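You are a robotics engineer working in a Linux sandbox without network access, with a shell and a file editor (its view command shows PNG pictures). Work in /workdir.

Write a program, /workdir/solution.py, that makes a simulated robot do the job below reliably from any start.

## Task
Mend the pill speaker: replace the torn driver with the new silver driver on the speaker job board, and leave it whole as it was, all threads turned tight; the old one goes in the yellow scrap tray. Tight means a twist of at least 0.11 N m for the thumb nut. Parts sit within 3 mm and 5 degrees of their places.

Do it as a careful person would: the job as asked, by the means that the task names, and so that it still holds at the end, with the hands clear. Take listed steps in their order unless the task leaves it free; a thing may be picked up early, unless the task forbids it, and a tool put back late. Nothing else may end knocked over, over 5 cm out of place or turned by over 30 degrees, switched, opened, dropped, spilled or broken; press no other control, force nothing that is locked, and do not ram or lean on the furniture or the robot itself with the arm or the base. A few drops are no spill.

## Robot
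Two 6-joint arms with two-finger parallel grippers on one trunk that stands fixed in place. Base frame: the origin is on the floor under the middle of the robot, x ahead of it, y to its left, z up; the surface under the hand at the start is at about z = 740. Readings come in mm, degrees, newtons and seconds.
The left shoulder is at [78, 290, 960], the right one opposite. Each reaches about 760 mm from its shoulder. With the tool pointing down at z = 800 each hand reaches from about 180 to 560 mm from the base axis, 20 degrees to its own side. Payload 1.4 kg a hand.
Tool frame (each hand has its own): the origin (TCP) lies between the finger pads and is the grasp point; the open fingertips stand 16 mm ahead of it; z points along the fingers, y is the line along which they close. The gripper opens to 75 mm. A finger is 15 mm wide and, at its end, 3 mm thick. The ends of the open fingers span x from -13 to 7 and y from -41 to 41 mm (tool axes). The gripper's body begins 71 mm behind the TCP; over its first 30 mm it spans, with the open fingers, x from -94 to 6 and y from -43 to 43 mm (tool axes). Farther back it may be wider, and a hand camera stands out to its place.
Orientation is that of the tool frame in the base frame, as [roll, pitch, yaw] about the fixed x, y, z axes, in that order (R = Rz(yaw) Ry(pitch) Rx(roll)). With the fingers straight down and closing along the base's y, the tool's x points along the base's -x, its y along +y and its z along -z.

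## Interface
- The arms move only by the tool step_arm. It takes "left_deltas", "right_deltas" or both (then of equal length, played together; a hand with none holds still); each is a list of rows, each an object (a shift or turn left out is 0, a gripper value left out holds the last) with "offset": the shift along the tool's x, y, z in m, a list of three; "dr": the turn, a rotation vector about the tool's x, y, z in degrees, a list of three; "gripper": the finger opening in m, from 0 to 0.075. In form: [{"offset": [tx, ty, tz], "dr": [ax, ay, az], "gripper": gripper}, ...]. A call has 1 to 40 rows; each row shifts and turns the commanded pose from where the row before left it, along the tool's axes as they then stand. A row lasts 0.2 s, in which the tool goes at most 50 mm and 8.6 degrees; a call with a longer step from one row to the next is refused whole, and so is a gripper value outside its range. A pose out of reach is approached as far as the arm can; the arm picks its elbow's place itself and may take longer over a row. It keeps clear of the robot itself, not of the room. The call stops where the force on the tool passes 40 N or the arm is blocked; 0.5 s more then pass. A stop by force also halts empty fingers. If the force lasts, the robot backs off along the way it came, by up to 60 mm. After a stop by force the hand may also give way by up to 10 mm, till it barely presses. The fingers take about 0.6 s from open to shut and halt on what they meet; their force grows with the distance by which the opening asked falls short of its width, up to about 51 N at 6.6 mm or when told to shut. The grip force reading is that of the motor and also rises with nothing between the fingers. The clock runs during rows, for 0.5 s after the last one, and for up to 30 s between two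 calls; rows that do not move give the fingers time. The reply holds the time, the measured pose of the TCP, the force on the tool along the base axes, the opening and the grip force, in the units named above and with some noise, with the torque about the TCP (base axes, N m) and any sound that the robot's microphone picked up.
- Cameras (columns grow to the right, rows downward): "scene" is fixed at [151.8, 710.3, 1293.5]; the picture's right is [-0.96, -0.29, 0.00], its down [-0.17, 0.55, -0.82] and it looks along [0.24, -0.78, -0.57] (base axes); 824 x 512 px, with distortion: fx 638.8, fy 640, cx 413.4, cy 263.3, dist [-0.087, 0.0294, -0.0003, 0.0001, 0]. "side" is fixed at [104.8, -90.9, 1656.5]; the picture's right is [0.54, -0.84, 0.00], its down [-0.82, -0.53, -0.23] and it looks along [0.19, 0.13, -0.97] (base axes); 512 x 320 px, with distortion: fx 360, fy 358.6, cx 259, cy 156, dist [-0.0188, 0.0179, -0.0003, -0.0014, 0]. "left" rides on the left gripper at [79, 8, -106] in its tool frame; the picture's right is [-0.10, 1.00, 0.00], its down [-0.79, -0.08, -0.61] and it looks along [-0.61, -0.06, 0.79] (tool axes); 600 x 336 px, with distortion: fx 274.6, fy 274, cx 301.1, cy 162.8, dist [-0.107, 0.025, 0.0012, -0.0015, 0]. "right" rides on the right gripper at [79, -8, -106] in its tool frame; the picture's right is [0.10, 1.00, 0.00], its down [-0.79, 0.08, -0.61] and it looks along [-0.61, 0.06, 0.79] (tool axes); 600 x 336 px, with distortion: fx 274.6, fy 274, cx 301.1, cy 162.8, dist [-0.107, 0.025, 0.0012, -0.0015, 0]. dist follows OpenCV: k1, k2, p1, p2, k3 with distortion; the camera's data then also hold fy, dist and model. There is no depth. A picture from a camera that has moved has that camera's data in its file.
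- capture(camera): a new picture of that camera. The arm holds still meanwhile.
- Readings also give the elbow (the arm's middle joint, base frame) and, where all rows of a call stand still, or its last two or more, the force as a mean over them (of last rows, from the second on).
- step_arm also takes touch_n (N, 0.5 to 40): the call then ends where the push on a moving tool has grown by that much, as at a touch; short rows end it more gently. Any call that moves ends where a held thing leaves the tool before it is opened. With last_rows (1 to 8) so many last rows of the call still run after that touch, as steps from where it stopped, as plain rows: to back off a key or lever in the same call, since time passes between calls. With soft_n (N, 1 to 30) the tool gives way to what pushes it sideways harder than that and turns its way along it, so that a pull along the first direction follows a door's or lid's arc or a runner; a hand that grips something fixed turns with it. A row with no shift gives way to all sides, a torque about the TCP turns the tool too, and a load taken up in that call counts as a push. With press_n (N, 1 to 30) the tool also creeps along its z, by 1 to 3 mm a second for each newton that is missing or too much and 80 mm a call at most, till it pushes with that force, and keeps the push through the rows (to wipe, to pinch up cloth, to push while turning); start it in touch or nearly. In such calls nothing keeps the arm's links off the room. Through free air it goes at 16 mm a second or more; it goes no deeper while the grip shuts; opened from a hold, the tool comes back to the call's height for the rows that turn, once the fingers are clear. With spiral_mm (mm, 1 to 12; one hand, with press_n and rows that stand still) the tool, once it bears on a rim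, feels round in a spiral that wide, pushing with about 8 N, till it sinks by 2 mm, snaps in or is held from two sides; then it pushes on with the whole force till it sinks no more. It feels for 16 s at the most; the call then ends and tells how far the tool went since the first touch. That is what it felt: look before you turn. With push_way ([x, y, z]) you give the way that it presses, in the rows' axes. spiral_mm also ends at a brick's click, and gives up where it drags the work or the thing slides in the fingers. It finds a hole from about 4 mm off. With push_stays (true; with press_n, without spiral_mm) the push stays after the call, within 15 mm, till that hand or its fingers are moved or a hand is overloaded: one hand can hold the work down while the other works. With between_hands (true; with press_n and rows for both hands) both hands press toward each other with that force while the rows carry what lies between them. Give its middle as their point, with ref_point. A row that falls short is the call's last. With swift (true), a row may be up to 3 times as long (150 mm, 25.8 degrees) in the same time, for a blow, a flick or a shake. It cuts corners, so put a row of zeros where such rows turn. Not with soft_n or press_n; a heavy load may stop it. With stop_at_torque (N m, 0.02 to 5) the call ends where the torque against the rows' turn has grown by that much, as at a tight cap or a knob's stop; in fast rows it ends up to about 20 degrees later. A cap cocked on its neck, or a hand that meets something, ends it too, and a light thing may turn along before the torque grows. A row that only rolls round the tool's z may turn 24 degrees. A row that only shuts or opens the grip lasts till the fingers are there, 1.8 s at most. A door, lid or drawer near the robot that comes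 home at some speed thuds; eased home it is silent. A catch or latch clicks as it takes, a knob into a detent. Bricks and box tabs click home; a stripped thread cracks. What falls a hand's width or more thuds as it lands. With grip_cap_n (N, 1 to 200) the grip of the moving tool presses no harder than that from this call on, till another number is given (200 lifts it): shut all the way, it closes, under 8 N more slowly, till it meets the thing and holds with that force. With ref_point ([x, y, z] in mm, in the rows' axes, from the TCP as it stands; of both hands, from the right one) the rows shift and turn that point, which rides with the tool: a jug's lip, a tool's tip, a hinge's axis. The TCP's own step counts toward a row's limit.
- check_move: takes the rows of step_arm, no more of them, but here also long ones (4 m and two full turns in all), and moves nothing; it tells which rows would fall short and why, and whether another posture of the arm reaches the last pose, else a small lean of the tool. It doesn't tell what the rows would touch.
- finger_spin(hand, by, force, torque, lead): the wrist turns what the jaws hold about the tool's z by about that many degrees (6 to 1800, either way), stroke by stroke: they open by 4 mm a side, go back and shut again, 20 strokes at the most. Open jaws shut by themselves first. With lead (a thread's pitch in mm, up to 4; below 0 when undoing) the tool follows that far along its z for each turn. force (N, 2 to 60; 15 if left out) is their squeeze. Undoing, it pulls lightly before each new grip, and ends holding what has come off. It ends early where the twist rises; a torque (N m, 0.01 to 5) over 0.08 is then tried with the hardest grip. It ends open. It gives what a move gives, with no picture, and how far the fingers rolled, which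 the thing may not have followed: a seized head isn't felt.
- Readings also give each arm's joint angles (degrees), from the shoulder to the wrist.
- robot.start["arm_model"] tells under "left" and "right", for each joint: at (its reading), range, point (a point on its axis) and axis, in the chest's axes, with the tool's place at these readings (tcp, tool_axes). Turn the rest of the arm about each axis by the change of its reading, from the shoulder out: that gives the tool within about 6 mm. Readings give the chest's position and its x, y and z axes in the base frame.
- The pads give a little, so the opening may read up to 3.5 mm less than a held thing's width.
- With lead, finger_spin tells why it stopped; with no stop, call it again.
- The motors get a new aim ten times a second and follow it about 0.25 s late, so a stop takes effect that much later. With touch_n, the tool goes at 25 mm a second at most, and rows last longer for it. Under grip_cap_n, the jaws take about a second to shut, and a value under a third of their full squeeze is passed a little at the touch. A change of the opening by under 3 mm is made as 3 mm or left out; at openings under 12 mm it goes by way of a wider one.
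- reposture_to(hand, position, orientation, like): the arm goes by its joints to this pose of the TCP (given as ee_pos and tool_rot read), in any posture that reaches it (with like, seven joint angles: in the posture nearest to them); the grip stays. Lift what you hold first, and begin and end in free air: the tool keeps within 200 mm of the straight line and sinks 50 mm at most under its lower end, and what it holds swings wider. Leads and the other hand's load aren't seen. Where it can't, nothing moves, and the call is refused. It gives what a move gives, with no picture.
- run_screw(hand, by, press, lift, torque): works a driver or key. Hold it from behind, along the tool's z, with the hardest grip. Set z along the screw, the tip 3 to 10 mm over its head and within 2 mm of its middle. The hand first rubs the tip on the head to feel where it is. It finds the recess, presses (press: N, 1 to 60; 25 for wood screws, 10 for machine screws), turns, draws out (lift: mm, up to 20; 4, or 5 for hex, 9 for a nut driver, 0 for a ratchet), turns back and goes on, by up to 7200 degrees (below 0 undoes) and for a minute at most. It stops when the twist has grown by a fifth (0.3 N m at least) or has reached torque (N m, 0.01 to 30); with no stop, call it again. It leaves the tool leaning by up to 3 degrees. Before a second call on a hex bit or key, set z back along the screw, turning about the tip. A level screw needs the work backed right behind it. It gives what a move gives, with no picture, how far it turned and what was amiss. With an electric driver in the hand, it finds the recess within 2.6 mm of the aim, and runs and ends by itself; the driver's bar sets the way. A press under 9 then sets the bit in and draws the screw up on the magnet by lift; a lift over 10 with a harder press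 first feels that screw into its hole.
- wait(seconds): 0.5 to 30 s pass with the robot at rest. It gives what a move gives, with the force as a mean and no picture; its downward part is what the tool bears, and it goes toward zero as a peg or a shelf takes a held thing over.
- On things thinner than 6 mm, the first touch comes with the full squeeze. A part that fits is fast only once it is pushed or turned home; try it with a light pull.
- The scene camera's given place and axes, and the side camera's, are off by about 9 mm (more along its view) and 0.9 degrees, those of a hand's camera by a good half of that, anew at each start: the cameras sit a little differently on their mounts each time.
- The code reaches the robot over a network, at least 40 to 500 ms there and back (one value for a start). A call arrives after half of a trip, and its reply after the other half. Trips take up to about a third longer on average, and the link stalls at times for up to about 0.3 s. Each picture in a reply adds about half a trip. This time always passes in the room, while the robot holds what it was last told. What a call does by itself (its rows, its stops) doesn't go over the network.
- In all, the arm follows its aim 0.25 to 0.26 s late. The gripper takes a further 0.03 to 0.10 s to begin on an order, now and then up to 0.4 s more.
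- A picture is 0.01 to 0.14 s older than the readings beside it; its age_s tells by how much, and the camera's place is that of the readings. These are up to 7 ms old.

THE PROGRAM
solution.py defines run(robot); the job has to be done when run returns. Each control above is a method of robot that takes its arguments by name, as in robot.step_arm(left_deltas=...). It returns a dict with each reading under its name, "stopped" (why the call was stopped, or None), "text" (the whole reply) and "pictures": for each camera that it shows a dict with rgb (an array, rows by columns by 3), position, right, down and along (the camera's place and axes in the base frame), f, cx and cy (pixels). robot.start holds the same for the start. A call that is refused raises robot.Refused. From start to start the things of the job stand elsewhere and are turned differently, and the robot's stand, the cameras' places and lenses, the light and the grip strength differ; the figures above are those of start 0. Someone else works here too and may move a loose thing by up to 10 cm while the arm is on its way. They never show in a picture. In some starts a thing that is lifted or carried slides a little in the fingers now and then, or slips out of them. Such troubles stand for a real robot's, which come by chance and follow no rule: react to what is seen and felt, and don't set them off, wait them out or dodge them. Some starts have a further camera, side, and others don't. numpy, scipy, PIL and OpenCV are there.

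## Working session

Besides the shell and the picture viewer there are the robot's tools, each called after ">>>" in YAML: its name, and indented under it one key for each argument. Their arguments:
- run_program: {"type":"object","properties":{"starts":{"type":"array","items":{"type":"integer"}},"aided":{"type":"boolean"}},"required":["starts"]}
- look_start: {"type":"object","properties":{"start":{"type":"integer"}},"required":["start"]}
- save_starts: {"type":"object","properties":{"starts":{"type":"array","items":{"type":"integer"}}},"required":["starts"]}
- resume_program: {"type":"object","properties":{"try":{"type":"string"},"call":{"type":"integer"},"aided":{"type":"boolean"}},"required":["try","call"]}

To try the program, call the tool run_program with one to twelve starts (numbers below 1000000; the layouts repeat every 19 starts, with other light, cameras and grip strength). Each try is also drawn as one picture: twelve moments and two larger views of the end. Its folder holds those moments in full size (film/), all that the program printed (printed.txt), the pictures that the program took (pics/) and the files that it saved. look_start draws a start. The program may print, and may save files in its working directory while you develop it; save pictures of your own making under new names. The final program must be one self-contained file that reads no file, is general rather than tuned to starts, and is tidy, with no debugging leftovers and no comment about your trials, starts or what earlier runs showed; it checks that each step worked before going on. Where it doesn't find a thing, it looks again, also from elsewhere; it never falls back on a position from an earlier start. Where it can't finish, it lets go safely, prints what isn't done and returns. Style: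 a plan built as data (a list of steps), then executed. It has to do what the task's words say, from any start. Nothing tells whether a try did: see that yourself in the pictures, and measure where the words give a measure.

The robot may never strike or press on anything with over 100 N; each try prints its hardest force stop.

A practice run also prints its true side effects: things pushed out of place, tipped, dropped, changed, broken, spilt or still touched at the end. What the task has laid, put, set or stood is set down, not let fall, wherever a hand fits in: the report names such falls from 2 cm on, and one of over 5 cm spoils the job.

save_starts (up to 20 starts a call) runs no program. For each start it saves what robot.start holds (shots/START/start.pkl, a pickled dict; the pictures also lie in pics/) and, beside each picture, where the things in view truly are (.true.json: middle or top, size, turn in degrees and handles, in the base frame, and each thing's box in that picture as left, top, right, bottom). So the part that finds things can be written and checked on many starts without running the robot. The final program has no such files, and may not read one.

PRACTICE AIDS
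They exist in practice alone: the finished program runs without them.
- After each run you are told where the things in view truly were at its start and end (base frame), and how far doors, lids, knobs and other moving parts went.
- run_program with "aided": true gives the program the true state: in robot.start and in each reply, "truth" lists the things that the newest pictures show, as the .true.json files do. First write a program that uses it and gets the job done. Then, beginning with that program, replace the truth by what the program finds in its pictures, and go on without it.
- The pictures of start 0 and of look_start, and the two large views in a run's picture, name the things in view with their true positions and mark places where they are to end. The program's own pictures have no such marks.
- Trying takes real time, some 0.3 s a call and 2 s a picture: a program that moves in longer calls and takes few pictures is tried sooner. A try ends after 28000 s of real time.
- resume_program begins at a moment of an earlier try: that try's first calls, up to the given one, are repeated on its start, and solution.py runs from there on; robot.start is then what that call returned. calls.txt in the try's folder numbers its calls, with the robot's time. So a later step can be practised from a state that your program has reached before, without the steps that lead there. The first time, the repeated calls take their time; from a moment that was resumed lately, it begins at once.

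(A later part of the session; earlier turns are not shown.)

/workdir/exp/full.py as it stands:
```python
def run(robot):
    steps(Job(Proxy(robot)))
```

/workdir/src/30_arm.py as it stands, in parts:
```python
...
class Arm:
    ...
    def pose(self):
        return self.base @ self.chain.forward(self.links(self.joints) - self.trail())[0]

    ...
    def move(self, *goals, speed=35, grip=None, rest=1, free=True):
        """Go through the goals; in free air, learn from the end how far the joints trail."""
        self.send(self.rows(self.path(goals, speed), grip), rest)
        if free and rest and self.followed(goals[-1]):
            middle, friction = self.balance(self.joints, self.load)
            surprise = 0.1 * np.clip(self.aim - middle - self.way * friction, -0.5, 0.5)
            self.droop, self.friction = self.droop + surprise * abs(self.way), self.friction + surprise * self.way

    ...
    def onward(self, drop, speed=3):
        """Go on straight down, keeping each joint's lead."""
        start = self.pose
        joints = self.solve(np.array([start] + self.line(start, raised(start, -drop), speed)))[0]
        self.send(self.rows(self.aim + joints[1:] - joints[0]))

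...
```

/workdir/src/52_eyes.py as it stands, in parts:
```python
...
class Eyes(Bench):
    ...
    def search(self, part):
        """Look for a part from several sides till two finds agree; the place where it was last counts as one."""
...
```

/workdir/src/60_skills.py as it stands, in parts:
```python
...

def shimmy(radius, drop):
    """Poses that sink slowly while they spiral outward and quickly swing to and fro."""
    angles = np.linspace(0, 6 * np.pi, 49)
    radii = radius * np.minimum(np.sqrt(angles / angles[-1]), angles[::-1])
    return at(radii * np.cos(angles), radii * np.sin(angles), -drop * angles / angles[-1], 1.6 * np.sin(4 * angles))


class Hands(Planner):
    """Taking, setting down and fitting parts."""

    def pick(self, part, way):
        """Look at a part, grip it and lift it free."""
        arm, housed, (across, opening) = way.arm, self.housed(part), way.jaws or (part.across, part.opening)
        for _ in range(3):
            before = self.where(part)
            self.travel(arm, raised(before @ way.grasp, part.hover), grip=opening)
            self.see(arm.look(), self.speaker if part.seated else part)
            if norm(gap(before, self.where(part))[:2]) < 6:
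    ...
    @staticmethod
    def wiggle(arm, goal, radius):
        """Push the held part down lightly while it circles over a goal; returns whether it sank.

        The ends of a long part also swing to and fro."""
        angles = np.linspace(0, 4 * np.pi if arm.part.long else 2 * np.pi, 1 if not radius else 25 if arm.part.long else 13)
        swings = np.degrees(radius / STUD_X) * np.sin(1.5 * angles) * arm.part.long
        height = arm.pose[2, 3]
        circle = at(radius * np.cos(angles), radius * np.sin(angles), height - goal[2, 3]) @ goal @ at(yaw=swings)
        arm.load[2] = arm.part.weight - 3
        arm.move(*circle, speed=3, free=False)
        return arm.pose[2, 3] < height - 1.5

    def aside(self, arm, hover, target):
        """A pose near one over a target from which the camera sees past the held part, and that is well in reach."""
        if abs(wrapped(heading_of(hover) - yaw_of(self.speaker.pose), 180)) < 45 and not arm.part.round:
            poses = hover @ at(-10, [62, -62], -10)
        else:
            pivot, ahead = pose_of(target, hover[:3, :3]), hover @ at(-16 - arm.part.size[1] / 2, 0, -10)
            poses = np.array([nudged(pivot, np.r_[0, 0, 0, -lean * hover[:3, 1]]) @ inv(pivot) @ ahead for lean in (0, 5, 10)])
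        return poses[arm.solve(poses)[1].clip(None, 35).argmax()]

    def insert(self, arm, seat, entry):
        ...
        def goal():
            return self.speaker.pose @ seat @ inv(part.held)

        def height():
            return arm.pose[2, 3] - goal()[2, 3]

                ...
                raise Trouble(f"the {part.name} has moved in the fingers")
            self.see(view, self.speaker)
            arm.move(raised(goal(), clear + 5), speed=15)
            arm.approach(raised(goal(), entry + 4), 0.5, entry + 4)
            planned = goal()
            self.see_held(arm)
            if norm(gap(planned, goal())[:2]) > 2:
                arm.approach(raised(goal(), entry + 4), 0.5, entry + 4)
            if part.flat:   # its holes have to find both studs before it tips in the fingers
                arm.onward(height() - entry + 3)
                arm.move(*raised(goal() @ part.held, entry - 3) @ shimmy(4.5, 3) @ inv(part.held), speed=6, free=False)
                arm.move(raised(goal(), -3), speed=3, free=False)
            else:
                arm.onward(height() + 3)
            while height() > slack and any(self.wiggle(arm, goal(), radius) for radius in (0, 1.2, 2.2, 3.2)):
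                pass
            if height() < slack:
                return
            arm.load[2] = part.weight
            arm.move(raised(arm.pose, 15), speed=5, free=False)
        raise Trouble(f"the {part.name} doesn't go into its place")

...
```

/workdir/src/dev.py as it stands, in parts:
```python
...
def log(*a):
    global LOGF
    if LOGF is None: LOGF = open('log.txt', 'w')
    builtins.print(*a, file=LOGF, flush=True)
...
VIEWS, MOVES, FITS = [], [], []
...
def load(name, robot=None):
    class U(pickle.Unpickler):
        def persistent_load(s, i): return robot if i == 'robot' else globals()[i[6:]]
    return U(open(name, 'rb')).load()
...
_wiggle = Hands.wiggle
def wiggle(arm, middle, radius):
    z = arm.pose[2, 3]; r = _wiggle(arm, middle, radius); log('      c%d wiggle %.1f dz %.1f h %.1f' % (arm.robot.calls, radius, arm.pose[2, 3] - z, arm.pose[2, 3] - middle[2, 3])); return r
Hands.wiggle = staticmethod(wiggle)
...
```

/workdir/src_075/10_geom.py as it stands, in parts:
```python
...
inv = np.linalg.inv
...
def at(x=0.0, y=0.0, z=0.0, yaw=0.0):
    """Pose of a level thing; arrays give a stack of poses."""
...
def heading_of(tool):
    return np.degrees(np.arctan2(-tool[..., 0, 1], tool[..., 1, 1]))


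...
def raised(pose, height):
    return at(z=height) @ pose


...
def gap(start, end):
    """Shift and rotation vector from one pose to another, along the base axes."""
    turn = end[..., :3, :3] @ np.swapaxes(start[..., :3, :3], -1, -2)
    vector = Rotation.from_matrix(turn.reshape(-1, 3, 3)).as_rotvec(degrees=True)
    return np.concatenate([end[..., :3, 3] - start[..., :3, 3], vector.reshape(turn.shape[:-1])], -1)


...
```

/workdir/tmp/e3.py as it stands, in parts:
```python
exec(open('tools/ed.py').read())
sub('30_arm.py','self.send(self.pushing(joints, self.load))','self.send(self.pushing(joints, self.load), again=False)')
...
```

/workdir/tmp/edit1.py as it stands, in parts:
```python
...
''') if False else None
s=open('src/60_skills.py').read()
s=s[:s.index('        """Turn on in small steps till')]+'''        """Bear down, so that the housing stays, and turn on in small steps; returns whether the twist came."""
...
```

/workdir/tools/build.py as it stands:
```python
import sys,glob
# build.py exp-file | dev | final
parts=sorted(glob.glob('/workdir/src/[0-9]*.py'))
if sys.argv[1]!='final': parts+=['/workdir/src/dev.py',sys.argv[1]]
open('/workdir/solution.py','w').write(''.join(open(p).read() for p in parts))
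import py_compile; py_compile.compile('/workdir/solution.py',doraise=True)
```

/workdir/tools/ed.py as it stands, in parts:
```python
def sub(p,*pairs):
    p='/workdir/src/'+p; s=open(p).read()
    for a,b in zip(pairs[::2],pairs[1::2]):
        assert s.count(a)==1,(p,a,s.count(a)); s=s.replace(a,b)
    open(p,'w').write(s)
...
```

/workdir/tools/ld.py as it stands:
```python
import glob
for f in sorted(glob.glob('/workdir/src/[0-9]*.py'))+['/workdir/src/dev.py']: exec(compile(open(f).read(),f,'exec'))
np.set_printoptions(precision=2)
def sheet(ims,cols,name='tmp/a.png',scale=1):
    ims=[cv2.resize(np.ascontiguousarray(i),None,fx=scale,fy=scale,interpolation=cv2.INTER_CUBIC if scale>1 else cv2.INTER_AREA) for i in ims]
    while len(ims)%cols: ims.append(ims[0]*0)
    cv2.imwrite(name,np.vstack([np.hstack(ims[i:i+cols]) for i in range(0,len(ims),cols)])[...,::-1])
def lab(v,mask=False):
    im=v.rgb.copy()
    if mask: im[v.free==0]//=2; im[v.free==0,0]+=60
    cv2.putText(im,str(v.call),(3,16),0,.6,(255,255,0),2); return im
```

>>> resume_program:
  try: "075_start47"
  call: 370
  aided: true

```text
start 47: the program ran to its end; ended at 1251 s after 152 calls; force stops 0; side effects: pill gasket is still touched; picture: runs/078_start47/film.png
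truly, at the start (base frame, mm): pill speaker housing middle [418.0, 62.0, 776.0], turned -98.0 degrees; silver driver middle [407.0, 256.0, 762.0], turned 23.0 degrees; pill speaker grille middle [418.0, 62.0, 790.0], turned -98.0 degrees; yellow scrap tray top [266.0, -34.0, 753.0], turned 62.0 degrees; scrap tray middle [266.0, -34.0, 759.0], turned -118.0 degrees; speaker job board middle [308.0, 98.0, 744.0], turned -92.0 degrees; parts rest middle [213.0, 102.0, 756.0], turned -92.0 degrees; solder reel middle [181.0, -290.0, 754.0], turned -85.0 degrees; speaker leaflet middle [629.0, 17.0, 873.0], turned -91.0 degrees; wooden caddy middle [421.0, -380.0, 762.0], turned -90.0 degrees; solder reel middle [181.0, -376.0, 754.0], turned -94.0 degrees; blue cloth middle [597.0, 434.0, 762.0], its own corners [[616.0, 372.0, 741.0], [536.0, 341.0, 758.0], [568.0, 497.0, 741.0], [738.0, 389.0, 760.0]], 19% lying open
truly, at the end (base frame, mm): pill speaker housing middle [394.0, 68.0, 776.0], turned -103.0 degrees; silver driver middle [405.0, 115.0, 775.0], turned 77.0 degrees; silver driver middle [382.0, 22.0, 775.0], turned -104.0 degrees; driver gasket middle [391.0, 70.0, 813.0], turned -103.0 degrees; clamp plate middle [356.0, 390.0, 755.0], turned -1.0 degrees; thumb nut middle [436.0, 320.0, 754.0], turned 63.0 degrees; thumb nut middle [377.0, 320.0, 754.0], turned 11.0 degrees; pill speaker grille middle [312.0, 228.0, 768.0], turned -91.0 degrees; torn driver middle [267.0, -35.0, 766.0], turned 152.0 degrees; yellow scrap tray top [266.0, -34.0, 753.0], turned 62.0 degrees; speaker job board middle [308.0, 98.0, 744.0], turned -92.0 degrees; scrap tray middle [266.0, -34.0, 759.0], turned -118.0 degrees; parts rest middle [213.0, 102.0, 756.0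], turned -92.0 degrees; solder reel middle [181.0, -290.0, 754.0], turned -85.0 degrees; solder reel middle [181.0, -376.0, 754.0], turned -94.0 degrees; speaker leaflet middle [629.0, 17.0, 873.0], turned -91.0 degrees
woke 075_start47 370 0.8
0 T [-1.  -0.2 34.   0.   1. ] h 19.7 12.0 1.9 lean 0.8
1 T [ 2.4 -1.5 36.   0.   1. ] h 19.2 10.9 2.0 lean 2.2
2 T [-0.5  1.9 34.   0.   1. ] h 20.2 11.9 2.0 lean 3.4
3 T [-1.2 -3.4 34.   0.   1. ] h 19.9 10.4 2.0 lean 3.6
4 T [ 1.   0.2 34.   0.   1. ] h 16.5 10.7 3.0 lean 3.3
5 T [-2.9 -0.7 33.   0.   0. ] h 19.8 10.9 2.7 lean 3.9
6 T [-1.5 -2.4 32.   0.   1. ] h 19.5 12.2 2.2 lean 4.1
7 T [-0.2  1.  33.   0.   1. ] h 16.9 16.2 3.1 lean 4.4
8 T [-3.6 -1.9 34.   0.   1. ] h 19.3 12.3 2.0 lean 4.7
9 T [-0.5 -2.2 31.   0.   0. ] h 19.9 11.0 3.0 lean 5.1
10 T [-2.2  0.5 32.  -1.   1. ] h 20.0 12.6 3.7 lean 5.1
11 T [-2.2 -3.6 32.   0.   1. ] h 19.6 12.8 2.9 lean 6.2
```

>>> resume_program:
  try: "075_start42"
  call: 361
  aided: true

```text
start 42: the program ran to its end; ended at 1156 s after 133 calls; force stops 0; side effects: pill gasket is still touched; picture: runs/079_start42/film.png
truly, at the start (base frame, mm): pill speaker housing middle [508.0, 34.0, 776.0], turned -96.0 degrees; silver driver middle [382.0, 114.0, 762.0], turned 41.0 degrees; pill speaker grille middle [508.0, 34.0, 790.0], turned -96.0 degrees; yellow scrap tray top [411.0, -195.0, 753.0], turned -60.0 degrees; parts rest middle [310.0, -5.0, 756.0], turned -91.0 degrees; scrap tray middle [411.0, -195.0, 759.0], turned 120.0 degrees; speaker job board middle [405.0, -7.0, 744.0], turned -91.0 degrees; solder reel middle [281.0, -390.0, 754.0], turned -85.0 degrees; solder reel middle [281.0, -476.0, 754.0], turned -94.0 degrees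; speaker leaflet middle [710.0, -66.0, 873.0], turned -96.0 degrees
truly, at the end (base frame, mm): pill speaker housing middle [270.0, 176.0, 776.0], turned -91.0 degrees; silver driver middle [270.0, 224.0, 775.0], turned -90.0 degrees; silver driver middle [269.0, 128.0, 775.0], turned -91.0 degrees; driver gasket middle [265.0, 178.0, 813.0], turned -91.0 degrees; clamp plate middle [402.0, 214.0, 755.0], turned -61.0 degrees; thumb nut middle [442.0, 279.0, 754.0], turned 52.0 degrees; thumb nut middle [338.0, 200.0, 754.0], turned 57.0 degrees; pill speaker grille middle [525.0, 154.0, 768.0], turned -91.0 degrees; torn driver middle [405.0, -190.0, 766.0], turned -60.0 degrees; yellow scrap tray top [411.0, -195.0, 753.0], turned -60.0 degrees; parts rest middle [311.0, -5.0, 756.0], turned -91.0 degrees; solder reel middle [281.0, -390.0, 754.0], turned -85.0 degrees; speaker job board middle [406.0, -7.0, 744.0], turned -91.0 degrees; solder reel middle [281.0, -476.0, 754.0], turned -94.0 degrees; scrap tray middle [411.0, -195.0, 759.0], turned 120.0 degrees; flux tin middle [281.0, -560.0, 755.0], turned -90.0 degrees
woke 075_start42 361 0.7
0 T [-2.  1. 33.  0.  1.] h 21.1 21.0 20.0 lean 1.4
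1 T [ 0.  0. 32.  0.  2.] h 16.2 12.4 3.2 lean 1.1
2 T [-1.  4. 34. -1.  2.] h 21.0 20.9 20.2 lean 0.6
3 T [-2. -2. 33. -1.  1.] h 20.7 14.9 3.0 lean 0.8
4 T [ 0.  0. 34.  0.  2.] h 16.5 15.3 4.4 lean 1.3
5 T [-2.  1. 35. -1.  1.] h 21.0 20.7 20.2 lean 1.2
6 T [-1. -2. 35.  0.  1.] h 21.8 14.6 4.8 lean 1.0
7 T [-1.1  3.  33.   0.   2. ] h 21.1 21.0 20.5 lean 1.0
8 T [-3.  -0.1 35.   0.   1. ] h 21.4 21.1 20.4 lean 0.2
9 T [ 0. -1. 32.  0.  1.] h 17.7 13.7 4.1 lean 0.6
10 T [-0.  2. 32.  0.  2.] h 19.4 13.2 1.9 lean 0.6
11 T [-1. -0. 34.  0.  1.] h 22.1 21.5 20.9 lean 0.1
```

```bash
cd /workdir && cat > tools/t55.py <<'E'
exec(open('tools/ld.py').read())
np.set_printoptions(precision=1,suppress=True,linewidth=200)
run=sys.argv[1]
M=load('runs/%s/moves.pkl'%run)
for i,m in enumerate(M):
    if m['who'].endswith('onward') and 'pick' not in m['who']:
        p0=M[i-1]['pose']
        print(m['call'],'hd %.0f'%heading_of(p0),*[gap(p0,M[i+k]['pose']) for k in range(4)], np.array(M[i+1]['F']), (M[i+1]['aim']-M[i+1]['q']).round(2))
print(m['friction'].round(2).tolist(),m['droop'].round(2).tolist(),m['q'])
E
python tools/t55.py 079_start42; python tools/t55.py 078_start47
```

```text
375 hd -91 [ 0.4  0.  -2.6  0.  -0.1  0. ] [ 1.5 -1.3 -2.7  1.2 -0.5 -0.3] [ 1.3 -0.8 -3.8  1.2 -0.5 -0.1] [-1.5 -1.7  5.1  0.6  0.5 -0.1] [-2.4  2.8  6.5] [ 0.   1.2  0.4 -1.1 -0.   0.3]
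385 hd -90 [-0.6  0.1 -7.1 -0.   0.   0. ] [ -0.1   0.2 -10.9   0.5  -0.   -0.3] [ -0.8  -0.5 -20.1   0.5  -0.1  -0.2] [-1.8 -0.5  5.3  0.5  0.4 -0.1] [-1.3  2.2  0.3] [ 0.4  0.2 -0.6  0.5  0.6  0.7]
395 hd -91 [ 0.4 -0.3 -3.5 -0.  -0.2  0.1] [ 1.8 -0.3 -3.6  0.8 -1.3  0.2] [ 1.8 -0.4 -4.3  0.9 -1.2  0.2] [-1.6 -0.5  4.5  0.4 -0.3 -0. ] [-4.   1.9  4.9] [ 0.2  1.5  0.2 -1.  -0.1  0.4]
406 hd -91 [ 0.3 -0.4 -2.7 -0.   0.  -0. ] [ 0.9 -0.6 -8.5 -0.6 -0.8 -0.1] [  0.7  -0.9 -20.4  -0.5  -1.1  -0.2] [-1.4  0.9  6.1 -0.3 -0.6 -0.3] [-1.   2.3  1.5] [ 0.4  0.9 -0.5  0.4  0.8  0.6]
416 hd -91 [-0.6  0.3 -8.6  0.   0.1 -0.1] [-1.1 -1.7 -9.8  1.4 -0.1 -0.2] [ -1.3  -1.2 -20.6   1.2  -0.1  -0.4] [-2.1 -0.3  4.2  1.2  0.2 -0.2] [-1.6  4.1  0.7] [ 0.1  0.8 -0.3 -1.1  0.3  0.4]
426 hd -91 [-0.7 -0.7 -4.5  0.2  0.1 -0.1] [ 0.  -0.9 -4.7 -0.   0.   0. ] [ 0.2 -0.6 -5.2  0.2  0.  -0. ] [-2.3  0.8  4.   0.3  0.3 -0.3] [-2.   3.7  6.7] [ 0.4  1.7  0.2 -2.4 -0.7  0.4]
436 hd -91 [-0.7  0.3 -4.9  0.1  0.1  0. ] [  0.2  -1.3 -12.    0.4  -0.7   0. ] [  0.4  -1.8 -21.8   0.3  -0.5   0.1] [-0.9 -0.4  2.1  0.4 -0.   0.2] [-2.1  3.3  0.5] [ 0.1  1.  -0.7 -0.5  0.1  0.4]
446 hd -91 [ 0.1 -0.5 -2.5  0.2 -0.2 -0. ] [ 1.9 -0.8 -2.7  1.  -1.3 -0.3] [ 2.  -0.7 -3.2  0.9 -1.3 -0.2] [-1.6 -0.5  4.6  0.5 -0.1 -0.3] [-1.1  2.9  6.4] [ 0.2  2.  -0.1 -1.8 -0.2  0.5]
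456 hd -92 [ 0.1  0.1 -4.4  0.1 -0.   0. ] [-0.1 -0.5 -4.8 -0.2  0.   0.3] [ 0.2  0.2 -5.4  0.9 -0.7  0.3] [-3.5  1.9  3.4  0.2  0.2  0.3] [-1.1  2.1  8.3] [ 0.5  1.8  0.2 -2.4 -0.7  0.8]
468 hd -91 [-0.8 -0.2 -6.   0.4  0.1  0.1] [ -1.6  -0.5 -10.   -0.5  -0.   -0.1] [ -1.6  -0.5 -19.6  -0.3  -0.6  -0.1] [-2.6  2.7  4.8  0.1 -0.5  0. ] [-0.3  2.2  1.1] [ 0.6  0.8 -0.5 -0.9 -0.3  0.9]
480 hd -91 [-0.  -0.2 -3.7  0.1 -0.2 -0.1] [-0.7  1.2 -9.9  0.7 -0.1  0.3] [ -0.1   0.7 -21.2   0.5  -0.2   0.3] [-3.7  2.5  5.1  0.6  0.4  0. ] [-0.1  1.4  0.1] [ 0.4  0.8 -0.6  0.2  0.6  0.6]
490 hd -91 [-0.6  0.3 -3.3  0.2 -0.1 -0. ] [-0.5 -0.4 -3.8 -0.2 -0.3  0.1] [-1.1 -0.9 -4.5  0.3 -0.5 -0.1] [-4.6  1.   2.4 -0.1  0.2 -0.1] [-2.1  3.6  9.6] [ 0.3  2.1  0.2 -2.6 -1.   0.5]
[0.4, 1.35, 0.32, 0.5, 0.74, 0.49] [-0.1, -0.02, -0.34, 0.1, -0.01, 0.08] [ 37.1  11.7 130.1  41.3  89.5 -53.5]
389 hd -104 [ 0.5 -1.  -3.7  0.2 -0.5  0.1] [ -1.3  -1.3 -11.5   0.9  -0.1   0.1] [ -0.6  -1.3 -21.5   0.8  -0.3   0.2] [-1.1  0.9  5.2  0.9 -0.1 -0. ] [-2.   3.1  0. ] [ 0.1  0.5 -0.2  0.1  0.6  0.4]
401 hd -104 [-0.  -1.1 -6.1  0.2 -0.2 -0.1] [  1.1   2.5 -14.4   0.2   0.3   0.2] [  1.7   1.3 -23.3   0.2   0.2   0.5] [-0.1  1.2  2.7  0.4  0.2  0.7] [-2.4  4.3  0.9] [ 0.6  0.7 -0.8  0.7  0.8  0.9]
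411 hd -104 [ 0.5 -1.  -3.3  0.3 -0.4  0.1] [ -0.7  -0.9 -11.5   1.1   0.1  -0.2] [ -1.3  -1.5 -21.5   1.    0.1  -0.1] [-1.  -0.6  3.3  1.3  0.4 -0.3] [-3.4  3.3  0.7] [ 0.2  0.4 -0.2 -1.1  0.8  0.6]
424 hd -104 [ 1.2 -0.8 -3.5  0.1 -0.4  0.1] [  2.1  -1.5 -13.   -0.2  -0.1   0.1] [  1.2  -2.4 -21.5  -0.   -0.6   0.1] [ 1.4  0.1  1.5  0.   0.2 -0.2] [-0.9  2.8 -0.7] [ 0.4  0.5 -0.7 -0.   1.   0.7]
436 hd -104 [ 0.2 -0.2 -7.2 -0.  -0.1 -0. ] [ -1.3  -0.3 -13.    1.1   0.4   0. ] [ -1.1  -0.6 -20.7   1.    0.4  -0.4] [-1.  -0.7  4.   0.7  0.5  0. ] [-3.6  3.8  1.1] [ 0.2  0.3 -0.6 -0.7  0.5  0.4]
447 hd -104 [ 1.1 -0.8 -3.2 -0.2 -0.3  0. ] [  0.4  -1.6 -12.1  -0.7  -0.2   0.4] [ -0.   -1.8 -20.4  -0.9  -0.4   0.6] [-1.8  0.4  3.3 -0.5 -0.   0.3] [-1.7  2.2 -0.7] [ 0.4  0.2 -0.2 -0.7  1.   0.7]
458 hd -104 [-0.3 -0.6 -2.2  0.2 -0.4  0.2] [ 1.2 -1.1 -9.6 -0.3 -0.3  0.3] [  1.2  -1.6 -19.5  -0.3  -0.4   0.1] [-0.4 -0.7  6.1 -0.1 -0.4 -0.3] [-2.1  3.2  0.4] [ 0.5  0.4 -0.2 -0.6  0.7  0.6]
471 hd -104 [-0.1 -1.  -5.4 -0.  -0.1 -0. ] [ 0.8 -1.5 -6.1  0.5  0.2  0.3] [ -0.5  -2.1 -19.2   0.7  -0.3   0.1] [-0.9 -1.4  4.9  0.6  0.3 -0.1] [-1.7  2.5  1.2] [ 0.5  0.8  0.  -1.5  0.9  0.6]
482 hd -104 [-0.1 -1.5 -3.7  0.1 -0.3 -0.1] [  1.2  -5.1 -10.7  -0.2  -0.1  -0. ] [  0.6  -3.5 -21.   -0.2  -0.1  -0.3] [-0.3 -1.6  4.3  0.2  0.1 -0. ] [-1.4  0.9 -0.6] [ 0.1  0.1  0.3 -0.8  0.7  0.4]
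493 hd -104 [-1.2 -0.2 -4.1  0.5  0.2  0.2] [ -0.3  -1.  -12.9   0.3  -0.3  -0.1] [ -0.9  -1.4 -21.    0.2  -0.5   0.2] [-2.  -0.1  1.5  0.4  0.   0.1] [1.4 0.2 0.3] [ 0.4  0.2 -0.3 -0.5  0.6  0.9]
507 hd -103 [ 0.1 -0.4 -1.7  0.2 -0.4 -0. ] [-0.7 -1.8 -9.1  0.5  0.3 -0.1] [ -0.3  -2.6 -18.1   0.5  -0.   -0. ] [-2.  -0.2  3.8  1.   0.5 -0.2] [-1.4  2.6 -0.7] [ 0.3  0.2 -0.1 -1.3  0.9  0.6]
518 hd -103 [-0.7 -1.7 -2.1  0.1 -0.3  0. ] [ 1.8 -4.1 -9.  -0.2 -0.7  0.2] [  1.3  -3.4 -18.9  -0.4  -0.5   0. ] [ 0.1 -0.6  5.5  0.2  0.1 -0. ] [-0.1  2.1 -0.4] [ 0.1  0.3 -0.3 -0.3  0.5  0.2]
[0.3, 0.95, 0.71, 0.61, 0.51, 0.66] [-0.01, -0.4, 0.08, -0.23, 0.1, -0.01] [ 39.2  34.7  93.4  45.7  84.8 -64.5]
```

```bash
cd /workdir && cat > tools/t56.py <<'E'
import glob,re,sys,collections
res=collections.defaultdict(list)
for pat in sys.argv[1:]:
  for f in sorted(glob.glob('runs/%s_*/log.txt'%pat)):
    step=None; cur=None
    for l in open(f):
        if l.startswith('# '): step=l[2:30].strip()
        if l.startswith('  insert'): cur=[]; res[step].append(cur)
        m=re.search(r'wiggle (\S+) dz (\S+) h (\S+)',l)
        if m and cur is not None: cur.append('%s%s'%(m[1][0],'!' if float(m[2])<-1.5 else '') if m[1]!='0.0' else ' h%.0f%s:'%(float(m[3])-float(m[2]),'!' if float(m[2])<-1.5 else ''))
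for k,v in res.items(): print(k,len(v),'clean',sum(not c for c in v),[''.join(c) for c in v if c])
E
python tools/t56.py 075
```

```text
put the new driver in 9 clean 9 []
put the gasket back 12 clean 0 [' h2!:0121', ' h11:1! h8:123 h3:0121', ' h20:1! h18!: h16:1! h14:1! h11!: h9:1! h7:123 h2:0121', ' h3:0121', ' h10:123! h8!: h5:1! h2:0121', ' h10:12! h7:1! h2:0121', ' h1:0121', ' h2:0121', ' h10:123 h10:12! h6!: h3:0!121', ' h9:1! h6:1! h1:0121', ' h20:12! h16!: h14:1! h6!: h4!:0121', ' h9:12! h7:1! h4:0!121']
put the clamp plate back 15 clean 0 [' h-0:0121', ' h0:0121', ' h-0:0121', ' h0:0121', ' h0:0121', ' h13:123 h0:0121', ' h-1:0121', ' h-0:0121', ' h1:0121', ' h1:0121', ' h1:0121', ' h6:123 h1!:0121', ' h-0:0121', ' h0:0121', ' h1:0121']
screw the second thumb nut t 9 clean 9 []
screw the first thumb nut ti 8 clean 6 [' h5:1! h3:1!', ' h5:123 h5:1!']
press the grille on 8 clean 8 []
```

```bash
cd /workdir && cat tools/ed.py && python - <<'E'
exec(open('tools/ed.py').read())
s=open('src/60_skills.py').read()
a=s.index('\n\ndef shimmy'); b=s.index('\n\nclass Hands')
s=s[:a]+'''PHASES = np.linspace(0, 6 * np.pi, 49)
RADII = 4.5 * np.minimum(np.sqrt(PHASES / PHASES[-1]), PHASES[::-1])
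SPIRAL = at(RADII * np.cos(PHASES), RADII * np.sin(PHASES), 0, 1.6 * np.sin(4 * PHASES))
'''+s[b:]
a=s.index('    def wiggle('); b=s.index('    def aside(')
s=s[:a]+'''    def wiggle(arm, goal):
        """Let the held part rest lightly on what stops it while it spirals and swings over a goal, then lower it."""
        part = arm.part
        arm.load[2] = part.weight - 1.5
        arm.move(*raised(goal @ part.held, arm.pose[2, 3] - goal[2, 3]) @ SPIRAL @ inv(part.held), speed=6, rest=0)
        arm.move(goal, speed=3, free=False)

'''+s[b:]
a=s.index('            if part.flat:   # its holes have to find'); b=s.index('            if height() < slack:')
s=s[:a]+'''            # A flat part would tip in the fingers if it went far down one stud while it missed the other.
            arm.onward(height() + 3 - entry * part.flat)
            if height() > slack:
                self.wiggle(arm, goal())
'''+s[b:]
open('src/60_skills.py','w').write(s)
sub('dev.py','''def wiggle(arm, middle, radius):
    z = arm.pose[2, 3]; r = _wiggle(arm, middle, radius); log('      c%d wiggle %.1f dz %.1f h %.1f' % (arm.robot.calls, radius, arm.pose[2, 3] - z, arm.pose[2, 3] - middle[2, 3])); return r''','''def wiggle(arm, middle):
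    z = arm.pose[2, 3]; r = _wiggle(arm, middle); log('      c%d wiggle h %.1f %.1f %.1f' % (arm.robot.calls, z - middle[2, 3], MOVES[-2]['pose'][2, 3] - middle[2, 3], arm.pose[2, 3] - middle[2, 3])); return r''')
s=open('exp/e37.py').read()
a=s.index('        arm.move(*raised(goal() @ part.held'); b=s.index('        print(k')
s=s[:a]+"        self.wiggle(arm, goal()); h2 = MOVES[-2]['pose'][2, 3] - goal()[2, 3]; arm.load[2] = 0\n"+s[b:]
open('exp/e37.py','w').write(s)
E
python tools/build.py exp/e37.py
```

```text
def sub(p,*pairs):
    p='/workdir/src/'+p; s=open(p).read()
    for a,b in zip(pairs[::2],pairs[1::2]):
        assert s.count(a)==1,(p,a,s.count(a)); s=s.replace(a,b)
    open(p,'w').write(s)
def between(p,a,b,new):
    p='/workdir/src/'+p; s=open(p).read(); assert s.count(a)==1,(a,s.count(a)); i=s.index(a); j=s.index(b,i) if b else len(s); open(p,'w').write(s[:i]+new+s[j:])
```

>>> resume_program:
  try: "075_start42"
  call: 361
  aided: true

```text
start 42: the program ran to its end; ended at 1170 s after 137 calls; force stops 0; side effects: pill gasket is still touched; picture: runs/080_start42/film.png
truly, at the start (base frame, mm): pill speaker housing middle [508.0, 34.0, 776.0], turned -96.0 degrees; silver driver middle [382.0, 114.0, 762.0], turned 41.0 degrees; pill speaker grille middle [508.0, 34.0, 790.0], turned -96.0 degrees; yellow scrap tray top [411.0, -195.0, 753.0], turned -60.0 degrees; parts rest middle [310.0, -5.0, 756.0], turned -91.0 degrees; scrap tray middle [411.0, -195.0, 759.0], turned 120.0 degrees; speaker job board middle [405.0, -7.0, 744.0], turned -91.0 degrees; solder reel middle [281.0, -390.0, 754.0], turned -85.0 degrees; solder reel middle [281.0, -476.0, 754.0], turned -94.0 degrees; speaker leaflet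 middle [710.0, -66.0, 873.0], turned -96.0 degrees
truly, at the end (base frame, mm): pill speaker housing middle [269.0, 175.0, 776.0], turned -90.0 degrees; silver driver middle [270.0, 223.0, 775.0], turned -89.0 degrees; silver driver middle [270.0, 127.0, 775.0], turned -90.0 degrees; driver gasket middle [268.0, 177.0, 813.0], turned -90.0 degrees; clamp plate middle [402.0, 213.0, 755.0], turned -61.0 degrees; thumb nut middle [442.0, 279.0, 754.0], turned 52.0 degrees; thumb nut middle [338.0, 200.0, 754.0], turned 57.0 degrees; pill speaker grille middle [524.0, 154.0, 768.0], turned -91.0 degrees; torn driver middle [405.0, -190.0, 766.0], turned -60.0 degrees; yellow scrap tray top [411.0, -195.0, 753.0], turned -60.0 degrees; parts rest middle [310.0, -5.0, 756.0], turned -91.0 degrees; solder reel middle [281.0, -390.0, 754.0], turned -85.0 degrees; speaker job board middle [405.0, -7.0, 744.0], turned -91.0 degrees; solder reel middle [281.0, -476.0, 754.0], turned -94.0 degrees; scrap tray middle [411.0, -195.0, 759.0], turned 120.0 degrees; flux tin middle [281.0, -560.0, 755.0], turned -90.0 degrees
woke 075_start42 361 0.7
0 T [-2.  1. 33.  0.  1.] h 21.0 19.2 3.3 lean 0.2
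1 T [ 0.  0. 36.  0.  1.] h 14.8 12.3 3.8 lean 1.1
2 T [-1.  2. 32.  0.  1.] h 21.0 20.0 11.0 lean 1.8
3 T [-4.   0.1 36.  -1.   1. ] h 21.0 19.0 3.2 lean 7.5
4 T [ 2.  2. 33.  0.  0.] h 20.2 18.0 3.4 lean 8.0
5 T [-3.  2. 33.  0.  0.] h 20.6 19.0 3.3 lean 8.2
6 T [-1. -1. 33.  0.  0.] h 20.0 18.3 11.5 lean 9.0
7 T [ 1.  1. 30.  0.  1.] h 17.0 15.9 2.1 lean 3.9
8 T [-4.  1. 34.  1.  0.] h 20.6 19.2 2.8 lean 4.2
9 T [-1.  1. 35. -1.  0.] h 15.8 14.4 3.0 lean 4.7
10 T [-2.  2. 31.  0.  1.] h 20.8 20.1 2.2 lean 5.9
11 T [-2. -2. 32.  0.  1.] h 20.8 20.0 3.6 lean 5.9
```

```bash
cd /workdir && python - <<'E'
exec(open('tools/ed.py').read())
sub('60_skills.py','RADII * np.sin(PHASES), 0, 1.6','RADII * np.sin(PHASES), -PHASES / 10, 1.6')
E
python tools/build.py exp/full.py; cp -r src src_081; df -h . | tail -1
```

```text
/dev/vda        252G  4.9G   77G   6% /
```

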